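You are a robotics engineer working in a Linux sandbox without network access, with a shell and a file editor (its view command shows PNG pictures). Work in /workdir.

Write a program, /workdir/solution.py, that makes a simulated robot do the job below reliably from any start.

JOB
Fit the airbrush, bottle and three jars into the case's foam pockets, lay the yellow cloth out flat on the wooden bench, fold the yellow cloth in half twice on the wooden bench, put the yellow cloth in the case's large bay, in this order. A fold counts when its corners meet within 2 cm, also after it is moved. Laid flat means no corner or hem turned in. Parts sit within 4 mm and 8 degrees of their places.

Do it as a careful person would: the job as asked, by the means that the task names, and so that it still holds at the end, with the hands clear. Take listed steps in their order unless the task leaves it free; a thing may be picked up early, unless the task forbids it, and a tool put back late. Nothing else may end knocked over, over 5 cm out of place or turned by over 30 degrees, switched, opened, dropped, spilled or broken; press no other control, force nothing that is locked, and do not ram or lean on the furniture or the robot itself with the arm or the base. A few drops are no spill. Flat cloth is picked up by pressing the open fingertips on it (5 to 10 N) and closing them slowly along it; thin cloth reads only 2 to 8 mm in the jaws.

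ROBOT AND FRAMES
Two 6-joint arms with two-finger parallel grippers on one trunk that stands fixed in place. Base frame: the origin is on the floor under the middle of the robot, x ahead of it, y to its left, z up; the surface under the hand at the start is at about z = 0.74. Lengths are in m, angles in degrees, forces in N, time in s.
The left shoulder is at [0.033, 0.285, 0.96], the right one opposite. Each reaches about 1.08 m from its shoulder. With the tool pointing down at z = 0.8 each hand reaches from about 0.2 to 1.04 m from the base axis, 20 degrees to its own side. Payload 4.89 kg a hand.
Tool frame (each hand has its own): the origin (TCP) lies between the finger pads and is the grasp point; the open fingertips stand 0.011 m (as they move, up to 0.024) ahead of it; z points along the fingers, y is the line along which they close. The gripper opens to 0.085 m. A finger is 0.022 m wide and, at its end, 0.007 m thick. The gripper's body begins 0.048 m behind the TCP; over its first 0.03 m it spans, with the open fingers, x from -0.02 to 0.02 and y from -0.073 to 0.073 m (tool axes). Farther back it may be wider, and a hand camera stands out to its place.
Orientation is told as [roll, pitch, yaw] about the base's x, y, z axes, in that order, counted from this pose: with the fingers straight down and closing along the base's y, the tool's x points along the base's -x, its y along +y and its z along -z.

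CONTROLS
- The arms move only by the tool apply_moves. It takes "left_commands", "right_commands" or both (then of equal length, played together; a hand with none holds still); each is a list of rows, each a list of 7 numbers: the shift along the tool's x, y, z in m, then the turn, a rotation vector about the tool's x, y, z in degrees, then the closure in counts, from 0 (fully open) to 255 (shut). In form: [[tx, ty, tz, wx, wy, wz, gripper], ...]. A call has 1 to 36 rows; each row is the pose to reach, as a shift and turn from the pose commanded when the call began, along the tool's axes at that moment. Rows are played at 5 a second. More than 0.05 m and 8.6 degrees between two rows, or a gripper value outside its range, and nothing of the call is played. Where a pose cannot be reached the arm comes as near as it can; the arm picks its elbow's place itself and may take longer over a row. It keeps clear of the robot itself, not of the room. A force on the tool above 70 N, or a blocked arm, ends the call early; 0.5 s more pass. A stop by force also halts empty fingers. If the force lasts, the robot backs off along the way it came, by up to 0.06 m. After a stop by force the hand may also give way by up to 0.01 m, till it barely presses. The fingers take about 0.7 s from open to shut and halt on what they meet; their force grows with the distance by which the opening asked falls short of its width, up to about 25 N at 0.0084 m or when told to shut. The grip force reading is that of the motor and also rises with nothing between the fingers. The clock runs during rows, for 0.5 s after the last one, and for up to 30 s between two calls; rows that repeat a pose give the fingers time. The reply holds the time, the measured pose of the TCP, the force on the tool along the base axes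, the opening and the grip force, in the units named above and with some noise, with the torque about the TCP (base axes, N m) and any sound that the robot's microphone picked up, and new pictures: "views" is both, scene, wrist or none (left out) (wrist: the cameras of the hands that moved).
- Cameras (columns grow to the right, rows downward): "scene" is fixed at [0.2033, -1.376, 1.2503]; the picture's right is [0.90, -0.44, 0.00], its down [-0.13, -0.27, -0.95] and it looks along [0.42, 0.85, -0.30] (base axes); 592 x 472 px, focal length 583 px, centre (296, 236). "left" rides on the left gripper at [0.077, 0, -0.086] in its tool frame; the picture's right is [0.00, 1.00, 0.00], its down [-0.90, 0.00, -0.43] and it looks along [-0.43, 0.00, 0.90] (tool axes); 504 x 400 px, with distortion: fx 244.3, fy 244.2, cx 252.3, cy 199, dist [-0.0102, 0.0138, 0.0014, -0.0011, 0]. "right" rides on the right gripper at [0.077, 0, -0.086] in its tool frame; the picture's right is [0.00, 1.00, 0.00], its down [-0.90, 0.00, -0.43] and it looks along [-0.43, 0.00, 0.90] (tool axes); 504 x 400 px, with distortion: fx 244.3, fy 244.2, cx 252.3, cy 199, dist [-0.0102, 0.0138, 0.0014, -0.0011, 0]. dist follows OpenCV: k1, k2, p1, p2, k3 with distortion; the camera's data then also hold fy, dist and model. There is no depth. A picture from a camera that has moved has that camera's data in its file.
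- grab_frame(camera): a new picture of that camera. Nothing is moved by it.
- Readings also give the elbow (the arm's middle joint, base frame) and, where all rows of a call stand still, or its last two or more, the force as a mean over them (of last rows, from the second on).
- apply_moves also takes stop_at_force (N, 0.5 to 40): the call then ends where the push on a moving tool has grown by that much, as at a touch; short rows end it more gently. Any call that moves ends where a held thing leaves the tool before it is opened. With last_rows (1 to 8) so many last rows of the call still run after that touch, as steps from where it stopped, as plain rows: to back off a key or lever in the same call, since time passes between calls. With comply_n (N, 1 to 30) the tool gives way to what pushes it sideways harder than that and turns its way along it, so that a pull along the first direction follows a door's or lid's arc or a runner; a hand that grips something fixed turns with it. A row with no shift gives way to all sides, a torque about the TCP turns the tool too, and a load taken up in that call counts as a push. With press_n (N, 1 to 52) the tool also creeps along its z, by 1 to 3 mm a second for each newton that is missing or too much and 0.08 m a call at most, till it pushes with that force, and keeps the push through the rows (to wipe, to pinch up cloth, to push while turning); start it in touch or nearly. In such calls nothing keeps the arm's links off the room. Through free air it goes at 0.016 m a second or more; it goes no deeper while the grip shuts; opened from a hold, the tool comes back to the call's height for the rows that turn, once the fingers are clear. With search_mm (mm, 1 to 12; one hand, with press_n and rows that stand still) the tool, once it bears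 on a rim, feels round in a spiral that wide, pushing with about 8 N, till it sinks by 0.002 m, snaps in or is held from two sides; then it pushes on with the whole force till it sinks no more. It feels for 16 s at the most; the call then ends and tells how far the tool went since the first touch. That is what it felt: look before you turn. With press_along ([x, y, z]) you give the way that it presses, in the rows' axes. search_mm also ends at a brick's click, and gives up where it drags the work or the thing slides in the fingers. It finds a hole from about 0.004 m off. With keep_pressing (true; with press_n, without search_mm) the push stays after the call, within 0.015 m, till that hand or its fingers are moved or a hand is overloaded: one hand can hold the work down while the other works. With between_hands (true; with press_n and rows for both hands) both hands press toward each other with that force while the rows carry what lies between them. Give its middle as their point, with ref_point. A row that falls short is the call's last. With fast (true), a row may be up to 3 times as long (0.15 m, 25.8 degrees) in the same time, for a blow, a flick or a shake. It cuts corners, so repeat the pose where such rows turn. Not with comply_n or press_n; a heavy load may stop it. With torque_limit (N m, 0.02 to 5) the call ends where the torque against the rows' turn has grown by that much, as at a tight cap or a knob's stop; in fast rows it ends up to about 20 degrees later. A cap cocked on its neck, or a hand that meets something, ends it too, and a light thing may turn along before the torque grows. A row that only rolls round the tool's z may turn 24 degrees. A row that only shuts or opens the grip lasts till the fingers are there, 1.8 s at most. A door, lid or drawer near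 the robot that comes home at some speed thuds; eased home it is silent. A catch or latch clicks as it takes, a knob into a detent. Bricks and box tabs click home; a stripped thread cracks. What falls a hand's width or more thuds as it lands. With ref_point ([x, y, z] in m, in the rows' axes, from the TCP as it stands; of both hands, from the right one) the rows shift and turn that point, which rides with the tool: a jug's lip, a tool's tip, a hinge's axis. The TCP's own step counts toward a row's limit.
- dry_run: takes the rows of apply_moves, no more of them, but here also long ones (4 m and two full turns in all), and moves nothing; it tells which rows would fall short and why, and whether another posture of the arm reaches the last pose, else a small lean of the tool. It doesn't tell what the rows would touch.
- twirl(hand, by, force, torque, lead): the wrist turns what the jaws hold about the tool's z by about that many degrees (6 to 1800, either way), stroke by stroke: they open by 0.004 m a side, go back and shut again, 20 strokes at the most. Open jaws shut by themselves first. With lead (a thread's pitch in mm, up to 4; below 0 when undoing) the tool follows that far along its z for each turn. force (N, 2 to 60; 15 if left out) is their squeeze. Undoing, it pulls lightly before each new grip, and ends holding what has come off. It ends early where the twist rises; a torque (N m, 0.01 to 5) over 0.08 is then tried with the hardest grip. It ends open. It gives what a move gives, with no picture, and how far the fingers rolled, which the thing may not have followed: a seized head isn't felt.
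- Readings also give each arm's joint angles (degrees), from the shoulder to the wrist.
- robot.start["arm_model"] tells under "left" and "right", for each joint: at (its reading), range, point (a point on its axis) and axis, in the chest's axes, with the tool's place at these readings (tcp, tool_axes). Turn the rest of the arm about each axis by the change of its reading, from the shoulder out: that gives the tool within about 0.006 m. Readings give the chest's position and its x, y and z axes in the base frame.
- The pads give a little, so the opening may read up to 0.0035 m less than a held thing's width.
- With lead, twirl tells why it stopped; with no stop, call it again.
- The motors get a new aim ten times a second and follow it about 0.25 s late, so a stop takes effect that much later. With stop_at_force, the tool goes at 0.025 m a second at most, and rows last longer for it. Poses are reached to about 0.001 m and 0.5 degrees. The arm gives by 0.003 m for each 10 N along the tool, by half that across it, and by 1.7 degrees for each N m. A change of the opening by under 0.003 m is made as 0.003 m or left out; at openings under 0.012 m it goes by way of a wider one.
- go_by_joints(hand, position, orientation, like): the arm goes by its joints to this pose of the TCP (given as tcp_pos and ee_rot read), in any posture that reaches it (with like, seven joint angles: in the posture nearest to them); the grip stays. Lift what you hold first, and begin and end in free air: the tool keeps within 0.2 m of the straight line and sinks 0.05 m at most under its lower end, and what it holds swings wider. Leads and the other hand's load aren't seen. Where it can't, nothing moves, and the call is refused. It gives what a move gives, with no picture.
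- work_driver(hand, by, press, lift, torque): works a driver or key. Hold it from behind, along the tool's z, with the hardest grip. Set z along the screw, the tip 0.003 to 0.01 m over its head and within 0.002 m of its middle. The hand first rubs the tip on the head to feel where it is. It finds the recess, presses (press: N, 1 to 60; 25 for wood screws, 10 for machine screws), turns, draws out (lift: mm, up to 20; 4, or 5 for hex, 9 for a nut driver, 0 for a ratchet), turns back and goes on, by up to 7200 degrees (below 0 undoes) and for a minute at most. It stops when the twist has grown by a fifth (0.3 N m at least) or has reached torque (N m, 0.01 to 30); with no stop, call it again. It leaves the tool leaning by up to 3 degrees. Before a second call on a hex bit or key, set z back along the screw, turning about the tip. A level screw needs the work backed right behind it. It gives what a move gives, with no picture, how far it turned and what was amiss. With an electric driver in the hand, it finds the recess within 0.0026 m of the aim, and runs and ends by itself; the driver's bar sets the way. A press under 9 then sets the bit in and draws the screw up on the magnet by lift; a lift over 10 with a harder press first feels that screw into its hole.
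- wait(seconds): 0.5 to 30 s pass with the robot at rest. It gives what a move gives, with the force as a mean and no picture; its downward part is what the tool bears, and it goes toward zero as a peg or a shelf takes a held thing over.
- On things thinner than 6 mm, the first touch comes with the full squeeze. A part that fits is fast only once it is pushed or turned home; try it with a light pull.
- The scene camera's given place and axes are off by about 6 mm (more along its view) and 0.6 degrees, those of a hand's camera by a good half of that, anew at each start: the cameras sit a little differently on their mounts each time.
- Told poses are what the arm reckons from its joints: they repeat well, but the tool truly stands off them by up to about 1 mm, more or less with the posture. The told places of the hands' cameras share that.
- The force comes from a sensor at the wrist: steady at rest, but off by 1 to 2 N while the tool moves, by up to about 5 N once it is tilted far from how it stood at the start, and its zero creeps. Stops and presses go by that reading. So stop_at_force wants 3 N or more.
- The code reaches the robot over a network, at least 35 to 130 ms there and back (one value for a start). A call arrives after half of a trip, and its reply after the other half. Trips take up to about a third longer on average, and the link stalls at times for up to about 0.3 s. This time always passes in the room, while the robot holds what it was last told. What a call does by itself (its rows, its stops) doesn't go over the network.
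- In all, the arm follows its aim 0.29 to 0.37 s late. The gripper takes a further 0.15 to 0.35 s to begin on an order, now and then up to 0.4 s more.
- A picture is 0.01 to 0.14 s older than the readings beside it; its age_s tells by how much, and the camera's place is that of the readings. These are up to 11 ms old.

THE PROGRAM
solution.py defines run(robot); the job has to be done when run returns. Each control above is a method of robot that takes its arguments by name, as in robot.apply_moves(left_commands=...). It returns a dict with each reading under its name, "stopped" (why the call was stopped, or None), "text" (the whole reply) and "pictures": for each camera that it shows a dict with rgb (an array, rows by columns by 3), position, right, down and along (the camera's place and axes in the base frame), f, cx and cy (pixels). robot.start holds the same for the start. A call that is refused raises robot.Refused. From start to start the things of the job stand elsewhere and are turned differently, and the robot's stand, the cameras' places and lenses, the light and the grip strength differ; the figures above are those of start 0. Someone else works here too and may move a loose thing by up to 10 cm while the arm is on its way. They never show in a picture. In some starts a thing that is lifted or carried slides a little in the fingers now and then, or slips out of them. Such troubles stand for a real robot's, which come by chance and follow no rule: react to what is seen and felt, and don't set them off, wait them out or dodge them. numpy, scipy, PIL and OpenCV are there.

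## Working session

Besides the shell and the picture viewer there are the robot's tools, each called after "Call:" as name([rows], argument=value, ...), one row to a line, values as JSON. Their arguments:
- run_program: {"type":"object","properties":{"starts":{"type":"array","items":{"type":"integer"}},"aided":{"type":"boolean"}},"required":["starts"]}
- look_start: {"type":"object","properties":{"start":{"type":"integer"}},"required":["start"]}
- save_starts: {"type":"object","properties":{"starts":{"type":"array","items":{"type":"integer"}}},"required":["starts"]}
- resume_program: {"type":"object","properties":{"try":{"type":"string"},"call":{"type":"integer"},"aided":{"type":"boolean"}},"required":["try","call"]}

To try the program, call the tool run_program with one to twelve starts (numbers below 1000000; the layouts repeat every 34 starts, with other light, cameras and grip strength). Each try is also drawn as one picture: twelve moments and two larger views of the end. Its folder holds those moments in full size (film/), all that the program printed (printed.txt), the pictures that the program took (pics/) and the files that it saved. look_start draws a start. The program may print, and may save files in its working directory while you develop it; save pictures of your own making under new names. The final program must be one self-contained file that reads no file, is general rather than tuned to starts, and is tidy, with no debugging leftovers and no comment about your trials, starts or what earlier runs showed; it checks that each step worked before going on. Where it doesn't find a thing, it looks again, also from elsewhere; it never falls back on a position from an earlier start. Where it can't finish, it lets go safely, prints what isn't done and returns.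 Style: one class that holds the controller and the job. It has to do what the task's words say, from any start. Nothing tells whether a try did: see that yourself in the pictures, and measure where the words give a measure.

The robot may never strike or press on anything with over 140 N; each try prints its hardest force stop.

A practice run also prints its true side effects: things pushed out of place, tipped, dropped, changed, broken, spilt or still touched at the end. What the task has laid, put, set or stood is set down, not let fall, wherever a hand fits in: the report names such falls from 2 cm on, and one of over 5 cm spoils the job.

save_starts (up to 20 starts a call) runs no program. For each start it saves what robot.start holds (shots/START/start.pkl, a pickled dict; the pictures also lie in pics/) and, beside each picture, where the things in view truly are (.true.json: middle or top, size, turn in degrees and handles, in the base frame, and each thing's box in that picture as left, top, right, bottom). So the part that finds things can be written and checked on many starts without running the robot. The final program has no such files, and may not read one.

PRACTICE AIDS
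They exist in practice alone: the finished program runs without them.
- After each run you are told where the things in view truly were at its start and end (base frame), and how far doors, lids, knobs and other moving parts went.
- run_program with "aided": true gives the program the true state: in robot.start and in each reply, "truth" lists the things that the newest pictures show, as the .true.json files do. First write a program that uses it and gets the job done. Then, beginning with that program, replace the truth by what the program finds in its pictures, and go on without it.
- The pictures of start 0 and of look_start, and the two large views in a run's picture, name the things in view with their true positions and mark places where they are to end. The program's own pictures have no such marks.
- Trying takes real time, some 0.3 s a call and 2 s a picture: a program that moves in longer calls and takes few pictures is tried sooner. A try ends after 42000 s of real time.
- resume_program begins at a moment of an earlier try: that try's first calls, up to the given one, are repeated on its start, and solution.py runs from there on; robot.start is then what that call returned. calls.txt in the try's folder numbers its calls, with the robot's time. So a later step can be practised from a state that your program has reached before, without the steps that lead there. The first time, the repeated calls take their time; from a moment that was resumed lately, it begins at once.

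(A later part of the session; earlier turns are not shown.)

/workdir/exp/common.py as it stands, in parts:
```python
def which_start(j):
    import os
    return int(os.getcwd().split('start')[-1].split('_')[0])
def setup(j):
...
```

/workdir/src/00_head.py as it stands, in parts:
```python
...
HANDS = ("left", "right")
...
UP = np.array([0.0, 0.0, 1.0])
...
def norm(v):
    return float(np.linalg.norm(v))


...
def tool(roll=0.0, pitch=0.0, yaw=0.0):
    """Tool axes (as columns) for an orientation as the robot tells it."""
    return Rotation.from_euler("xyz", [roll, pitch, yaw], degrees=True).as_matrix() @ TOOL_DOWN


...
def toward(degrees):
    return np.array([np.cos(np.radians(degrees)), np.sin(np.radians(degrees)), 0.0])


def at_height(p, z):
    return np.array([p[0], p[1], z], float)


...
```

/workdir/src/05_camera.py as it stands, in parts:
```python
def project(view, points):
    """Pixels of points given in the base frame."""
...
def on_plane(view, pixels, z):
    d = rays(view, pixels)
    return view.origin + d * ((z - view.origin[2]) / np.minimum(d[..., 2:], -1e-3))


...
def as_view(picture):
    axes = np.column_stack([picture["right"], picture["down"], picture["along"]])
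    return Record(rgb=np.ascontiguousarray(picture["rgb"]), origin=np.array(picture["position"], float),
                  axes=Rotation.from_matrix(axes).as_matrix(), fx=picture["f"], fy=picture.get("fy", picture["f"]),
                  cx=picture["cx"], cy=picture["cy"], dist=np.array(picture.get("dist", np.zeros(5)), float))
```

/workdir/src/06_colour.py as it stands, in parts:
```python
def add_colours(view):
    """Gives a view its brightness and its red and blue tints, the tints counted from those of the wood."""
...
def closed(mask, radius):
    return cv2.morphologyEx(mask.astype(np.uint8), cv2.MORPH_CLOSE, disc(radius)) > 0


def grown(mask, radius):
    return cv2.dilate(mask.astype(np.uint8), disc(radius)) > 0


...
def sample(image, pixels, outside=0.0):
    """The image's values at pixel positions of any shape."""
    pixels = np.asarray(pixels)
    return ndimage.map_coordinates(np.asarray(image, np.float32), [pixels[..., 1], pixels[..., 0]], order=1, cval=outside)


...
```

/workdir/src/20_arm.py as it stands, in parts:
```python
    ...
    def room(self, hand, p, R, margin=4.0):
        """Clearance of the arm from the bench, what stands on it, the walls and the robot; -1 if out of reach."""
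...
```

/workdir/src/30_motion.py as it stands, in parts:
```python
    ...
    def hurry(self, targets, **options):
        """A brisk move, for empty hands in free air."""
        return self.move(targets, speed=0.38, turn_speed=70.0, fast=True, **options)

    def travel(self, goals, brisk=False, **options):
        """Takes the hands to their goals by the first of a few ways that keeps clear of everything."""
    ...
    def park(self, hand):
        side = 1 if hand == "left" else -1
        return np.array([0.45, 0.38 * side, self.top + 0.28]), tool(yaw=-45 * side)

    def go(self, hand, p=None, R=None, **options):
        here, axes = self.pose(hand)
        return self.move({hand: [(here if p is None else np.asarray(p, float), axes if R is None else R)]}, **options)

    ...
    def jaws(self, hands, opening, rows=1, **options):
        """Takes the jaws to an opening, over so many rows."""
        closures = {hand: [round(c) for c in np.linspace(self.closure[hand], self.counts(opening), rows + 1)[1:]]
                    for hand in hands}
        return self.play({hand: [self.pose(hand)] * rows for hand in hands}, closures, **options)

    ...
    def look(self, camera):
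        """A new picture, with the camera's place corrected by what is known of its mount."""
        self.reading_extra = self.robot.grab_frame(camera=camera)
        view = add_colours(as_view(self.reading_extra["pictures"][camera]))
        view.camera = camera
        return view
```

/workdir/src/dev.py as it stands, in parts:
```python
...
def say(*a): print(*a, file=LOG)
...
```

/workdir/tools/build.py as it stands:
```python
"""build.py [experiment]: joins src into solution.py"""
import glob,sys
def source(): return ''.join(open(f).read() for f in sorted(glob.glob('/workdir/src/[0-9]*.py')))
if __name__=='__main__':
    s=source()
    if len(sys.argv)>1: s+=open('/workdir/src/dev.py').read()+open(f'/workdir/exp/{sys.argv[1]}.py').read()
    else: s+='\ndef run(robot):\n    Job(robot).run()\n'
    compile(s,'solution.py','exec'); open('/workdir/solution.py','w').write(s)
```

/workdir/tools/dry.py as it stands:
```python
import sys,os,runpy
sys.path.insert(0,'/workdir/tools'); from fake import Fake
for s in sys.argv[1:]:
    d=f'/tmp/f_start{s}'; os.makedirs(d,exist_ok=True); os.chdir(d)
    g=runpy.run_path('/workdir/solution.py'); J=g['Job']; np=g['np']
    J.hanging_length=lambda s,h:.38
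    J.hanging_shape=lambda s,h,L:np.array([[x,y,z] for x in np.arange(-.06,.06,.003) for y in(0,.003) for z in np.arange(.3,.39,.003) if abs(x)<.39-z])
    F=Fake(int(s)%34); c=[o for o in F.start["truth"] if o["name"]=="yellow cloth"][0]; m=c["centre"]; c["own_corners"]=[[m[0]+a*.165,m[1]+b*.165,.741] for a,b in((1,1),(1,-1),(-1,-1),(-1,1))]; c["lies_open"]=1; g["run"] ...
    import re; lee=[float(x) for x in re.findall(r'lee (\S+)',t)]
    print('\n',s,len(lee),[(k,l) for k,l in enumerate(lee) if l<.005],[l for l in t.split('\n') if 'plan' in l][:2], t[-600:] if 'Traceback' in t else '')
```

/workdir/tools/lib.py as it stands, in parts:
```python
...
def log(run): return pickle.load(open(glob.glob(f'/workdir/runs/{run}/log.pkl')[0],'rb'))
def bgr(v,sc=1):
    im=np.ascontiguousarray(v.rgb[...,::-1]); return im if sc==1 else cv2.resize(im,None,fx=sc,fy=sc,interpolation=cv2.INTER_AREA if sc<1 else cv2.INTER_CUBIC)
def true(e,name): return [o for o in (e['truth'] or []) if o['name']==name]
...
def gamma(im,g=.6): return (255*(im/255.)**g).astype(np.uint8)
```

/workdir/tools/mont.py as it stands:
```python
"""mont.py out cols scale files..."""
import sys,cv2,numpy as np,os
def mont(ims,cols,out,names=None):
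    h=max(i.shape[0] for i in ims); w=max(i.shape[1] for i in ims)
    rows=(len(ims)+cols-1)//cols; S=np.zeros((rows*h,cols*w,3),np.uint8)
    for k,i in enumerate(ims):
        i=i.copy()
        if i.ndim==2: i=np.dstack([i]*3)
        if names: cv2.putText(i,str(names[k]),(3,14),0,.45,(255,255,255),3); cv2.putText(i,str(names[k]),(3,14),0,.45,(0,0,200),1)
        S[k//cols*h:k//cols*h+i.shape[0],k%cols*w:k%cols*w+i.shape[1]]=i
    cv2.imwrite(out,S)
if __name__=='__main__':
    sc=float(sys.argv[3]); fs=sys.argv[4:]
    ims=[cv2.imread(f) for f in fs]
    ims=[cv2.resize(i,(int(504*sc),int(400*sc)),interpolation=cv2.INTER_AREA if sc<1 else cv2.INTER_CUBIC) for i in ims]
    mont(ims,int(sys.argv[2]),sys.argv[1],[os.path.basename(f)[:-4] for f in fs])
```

View /workdir/v/a.png

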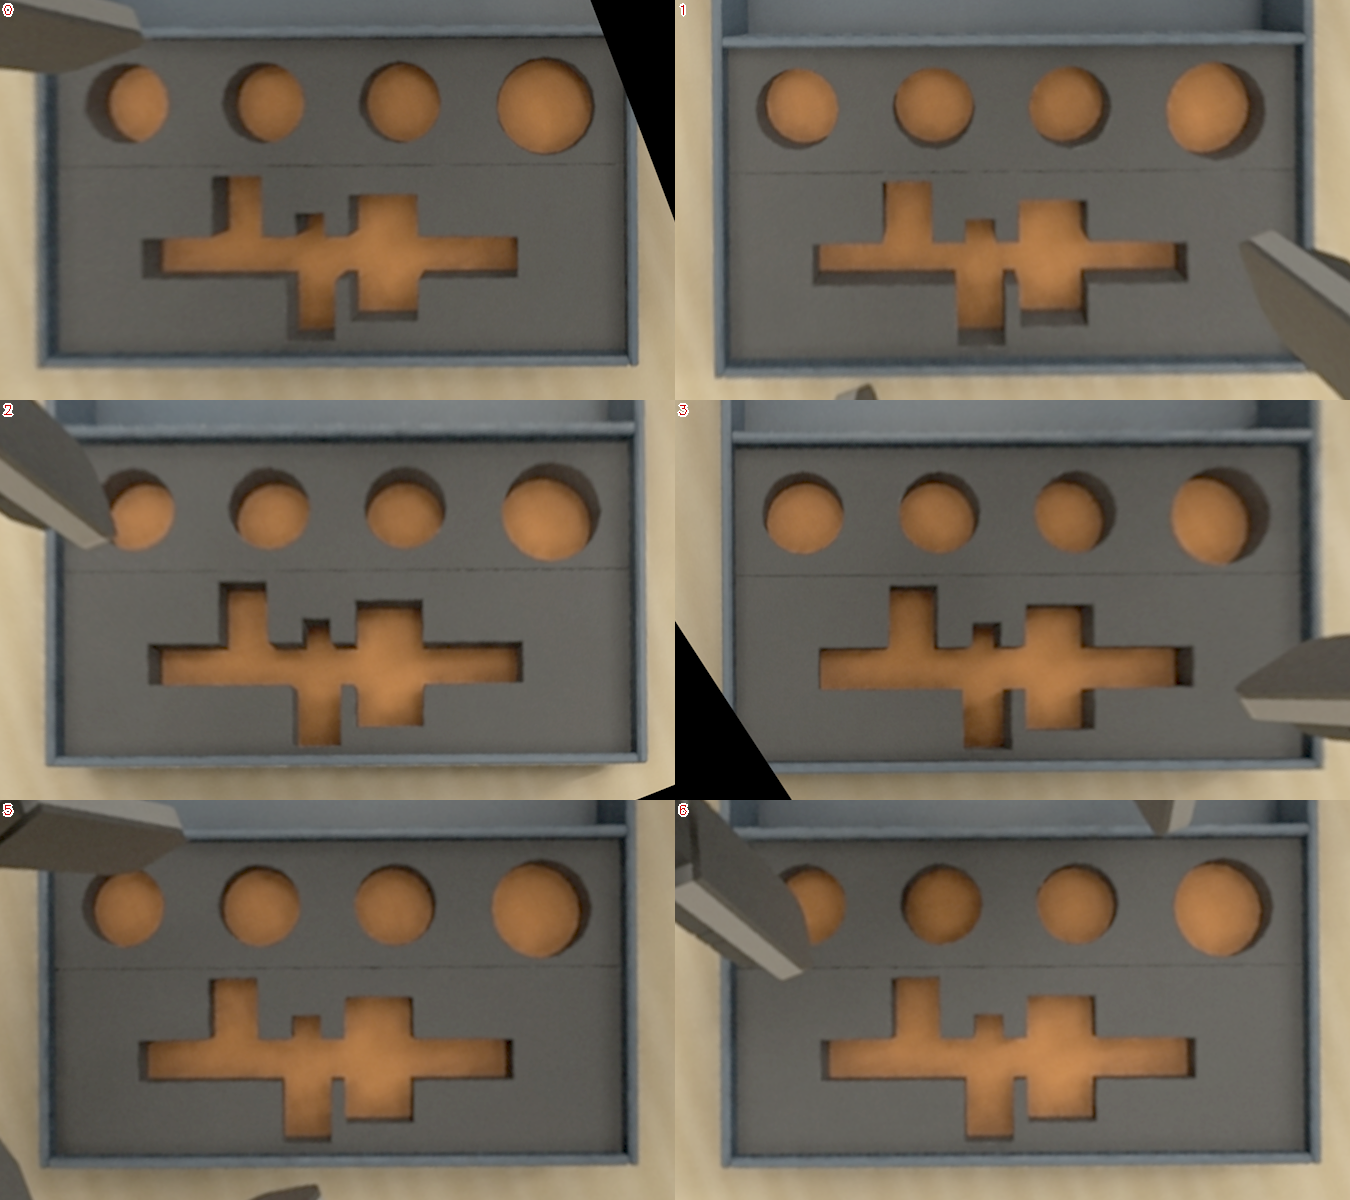

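```bash
cd /workdir && cat > tools/t_cal.py <<'E'
exec(open('/workdir/tools/lib.py').read())
import copy,time
def remounted(view,m):
    v=copy.copy(view); v.origin=view.origin+view.axes@m[:3]; v.axes=view.axes@Rotation.from_rotvec(m[3:6]).as_matrix(); return v
def grain(view,fine,coarse):
    wood=(np.abs(view.red)<.09)&(np.abs(view.blue)<.13)&(view.light>.4)
    wood=~grown(~closed(wood,2),5); w=wood.astype(np.float32); l=np.log(view.rgb.astype(np.float32).sum(axis=2)+6)
    bl=lambda s:cv2.GaussianBlur(l*w,(0,0),s)/np.maximum(cv2.GaussianBlur(w,(0,0),s),1e-3)
    return (bl(fine)-bl(coarse))*w,wood
def calib(views,top=.74):
    mid=np.mean([on_plane(v,[v.cx,v.cy-60],top) for v in views],0)
    G=mid+np.mgrid[-.3:.3:.004,-.3:.3:.0025,0:1].reshape(3,-1).T
    m=np.zeros(6); sc=np.array([.003]*3+[.005]*3)
    for fine,coarse in((4,14),(2,8),(1,5)):
        g=[grain(v,fine,coarse) for v in views]
        ok=np.array([(sample(w,project(remounted(v,m),G))>.99)&(np.linalg.norm(G-v.origin,axis=1)<.42) for v,(_,w) in zip(views,g)])
        keep=ok.sum(0)>1; P=G[keep]; o=ok[:,keep]
        def res(x):
            s=np.array([sample(i,project(remounted(v,x*sc),P)) for v,(i,_) in zip(views,g)])
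            return np.r_[((s-(s*o).sum(0)/o.sum(0)))[o]/.02,x*3]
        r=optimize.least_squares(res,m/sc,loss='soft_l1',diff_step=None,jac=lambda x:np.column_stack([(res(x+.02*e)-res(x-.02*e))/.04 for e in np.eye(6)]),max_nfev=12)
        print(fine,len(P),np.round(r.x*sc*[1e3,1e3,1e3,57.3,57.3,57.3],2),np.std(res(m*0)),np.std(r.fun)); m=r.x*sc
    return m
if __name__=='__main__':
    L=log('003_start0'); V=[add_colours(as_view(g['pictures'][c])) for c,r,g in L]
    t=time.time(); m=calib(V[:4]); print(time.time()-t); calib(V[:7]); calib(V[4:7]); calib(V[9:12])
    mont([np.clip(128+grain(v,1,5)[0]*1500,0,255).astype(np.uint8) for v in V[:4]+V[9:11]],3,'v/a.png')
E
python3 tools/t_cal.py
```

```text
4 7884 [ 2.73 -2.44  2.15 -0.04 -0.28  0.55] 0.6208628612125042 0.5158417549863695
2 7909 [ 3.06 -2.23  3.09 -0.17 -0.3   0.45] 0.5556580096029121 0.40042779350946683
1 7825 [ 2.7  -2.35  3.57 -0.18 -0.26  0.51] 0.46775238590994933 0.29535818634175914
2.5640947818756104
4 10792 [ 0.89 -2.39  0.85 -0.07 -0.03  0.35] 0.6382520533991872 0.5808244257647112
2 10750 [ 2.26 -1.93  0.7  -0.15 -0.12  0.22] 0.5815429496791873 0.4701779412233668
1 10792 [ 2.08 -1.89  1.21 -0.14 -0.11  0.24] 0.4917733612096013 0.35040095658740283
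4 6120 [ 0.77  0.28  0.77  0.66 -0.17  0.15] 0.5563806644671654 0.4760800427562156
2 6198 [ 1.14 -1.24  0.27  0.32 -0.24 -0.03] 0.5305820055276284 0.3995208184838364
1 6185 [ 0.45 -3.34  1.38 -0.1  -0.07 -0.02] 0.45806964586022675 0.301275038559862
4 5729 [-1.23  0.14 -0.6   0.32 -0.26  0.2 ] 0.6055210162764242 0.43124485531374684
2 5826 [-0.37  0.35 -0.7   0.35 -0.4   0.54] 0.6073141774340355 0.4372953573514298
1 5821 [-0.56  0.32 -0.78  0.35 -0.39  0.6 ] 0.5671815944033715 0.43404714882620826
```

View /workdir/v/a.png

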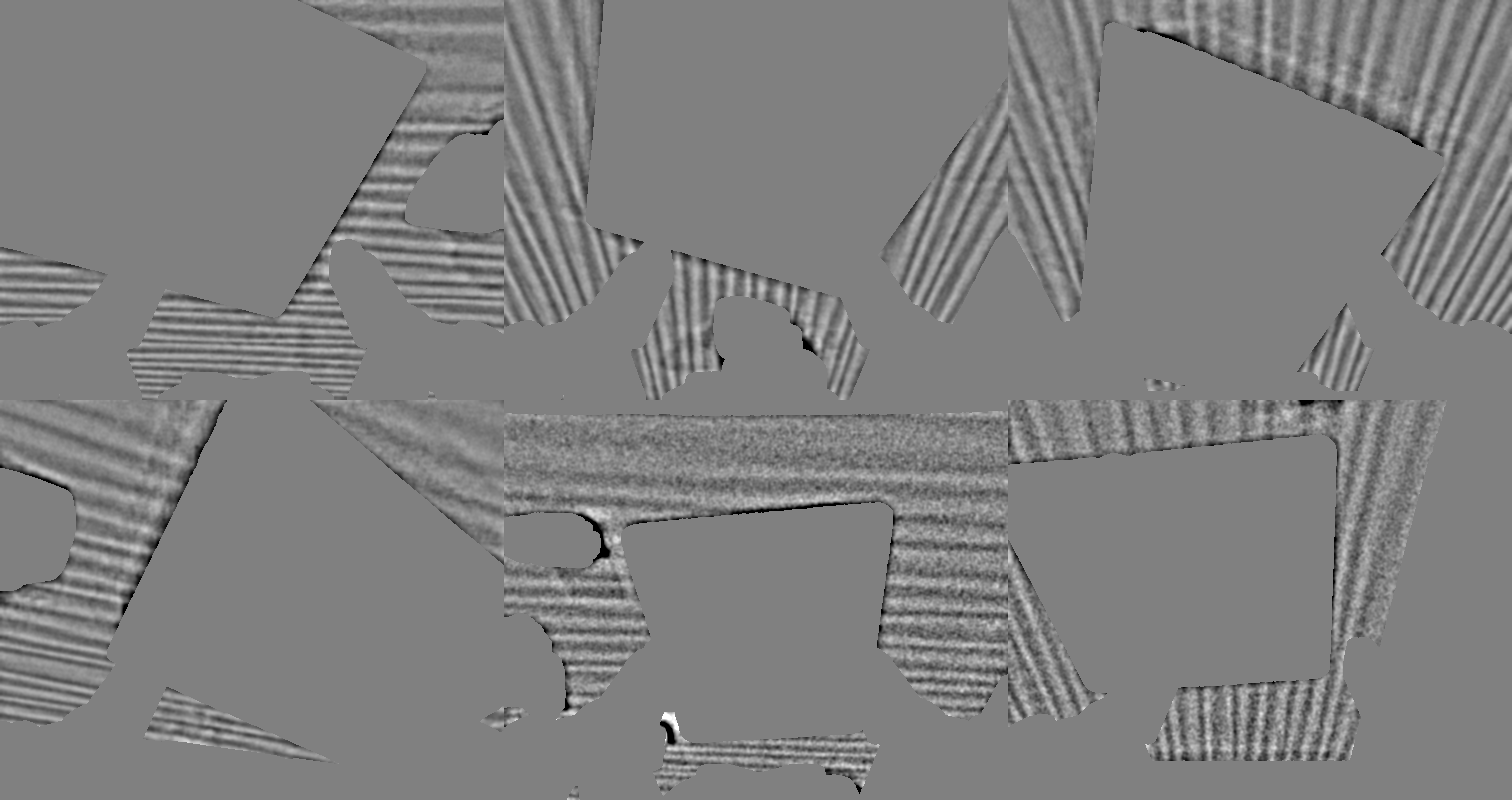

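```bash
cd /workdir && python3 - <<'E'
exec(open('tools/lib.py').read())
L=log('003_start0')
V=[as_view(g['pictures'][c]) for c,r,g in L]
ims=[]
for i in (1,8):
    c,r,g=L[i]; im=gamma(bgr(V[i],3),.6); p=np.array(r[c+'_tcp_pos']); R=tool(*r[c+'_ee_rot']); w=r[c+'_gripper_width']; z=.011 if w>.08 else .0238
    print(w)
    for sx in(1,-1):
        for sy in(1,-1):
            for t in(0,.007):
                q=(project(V[i],p+R@[sx*.011,sy*(w/2+t),z])+.5)*3; cv2.circle(im,tuple(map(int,q)),3,(0,0,255),1)
    ims.append(im[640:])
mont(ims,1,'v/a.png')
E
```

```text
0.0853
0.0
```

View /workdir/v/a.png

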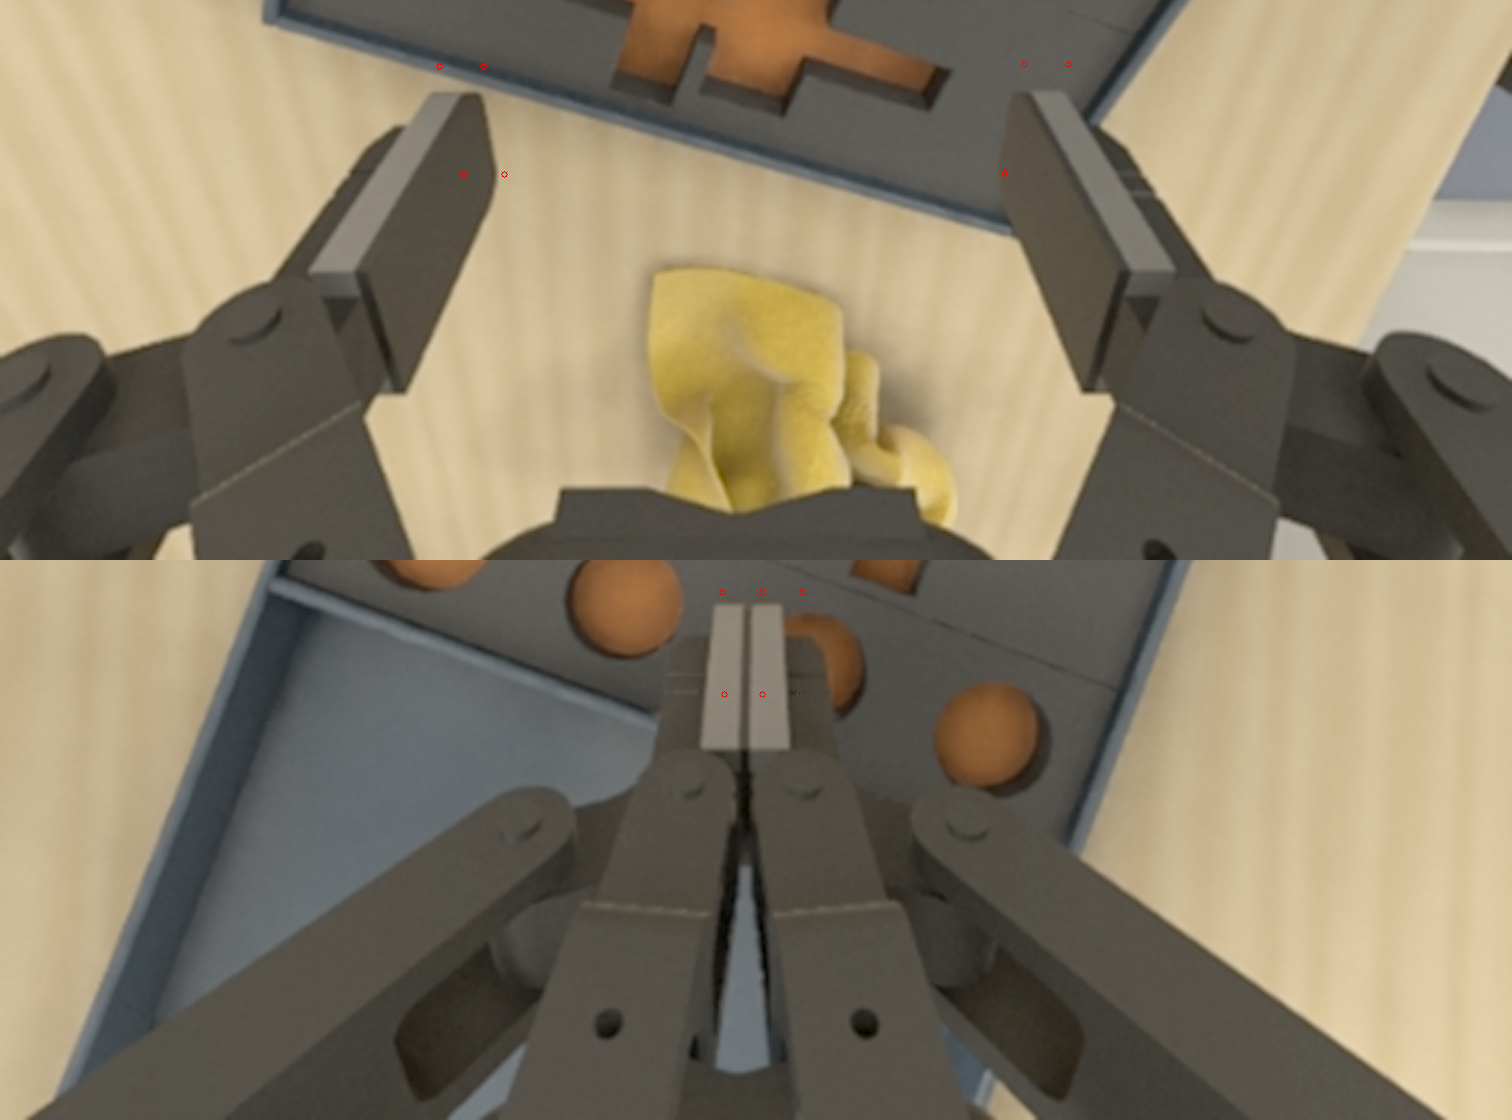

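```bash
cd /workdir && cat > exp/d1.py <<'E'
exec(open('/workdir/exp/common.py').read())
def experiment(j):
    setup(j); T=json.load(open(f'/workdir/shots/{which_start(j)%34}/pics/000_scene.true.json'))['things']
    j.look('scene','start')
    for x,pitch in((.46,0),(.66,-8)):
        j.hurry({'left':[(np.array([x,.34,1.08]),tool(0,pitch,0))],'right':[(np.array([x,-.2,1.08]),tool(0,pitch,0))]})
        for h in HANDS: j.look(h,'survey')
    for h,k in(('left',1),('right',-1)): pass
    j.travel({h:j.park(h) for h in HANDS},brisk=True)
    for h in HANDS: j.look(h,'park')
    for o in T:
        if o['name'] not in('airbrush','mixing jar','cleaner bottle'): continue
        c=np.array(o['centre']); h='left'
        top=c[2]+(o['size'][2]/2 if o['tilt']<45 else .016)
        for yaw in(0,45,-45,90,-90):
            R=tool(yaw=yaw); a=at_height(c,max(top+.11,.885))+.06*toward(yaw); b=at_height(c,max(top+.065,.865))
            if min(j.room(h,a,R),j.room(h,b,R))>.005: break
        else: say('no view',o); continue
        j.travel({h:(a,R)},brisk=True,opening=.055); j.look(h,'over '+o['name']); j.go(h,b); j.look(h,'pre '+o['name']); j.go(h,b+.04*UP)
    o=[o for o in T if o['name']=='airbrush case'][0]; c=np.array(o['centre'])-.1*toward(o['yaw']+90)
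    j.travel({'left':j.park('left')},brisk=True,opening=.085)
    for yaw in(-100,0,80,160):
        R=tool(yaw=yaw); p=at_height(c,.9)+.04*toward(yaw)
        if j.room('right',p,R)<.005: continue
        j.travel({'right':(p,R)},brisk=True); j.look('right','case')
    j.jaws(['right'],0); j.look('right','shut')
E
python3 tools/build.py d1 && python3 tools/dry.py 0 1 2 3 4 5 6 7 8 9 10 11 2>&1 | grep -v '^$'
```

```text
 0 24 [] [] 
 1 21 [] [] 
 2 21 [] [] 
 3 24 [] [] 
 4 21 [] [] 
 5 24 [] [] 
 6 24 [] [] 
 7 24 [] [] 
 8 21 [] [] 
 9 21 [] [] 
 10 21 [] [] 
 11 24 [] [] 
```

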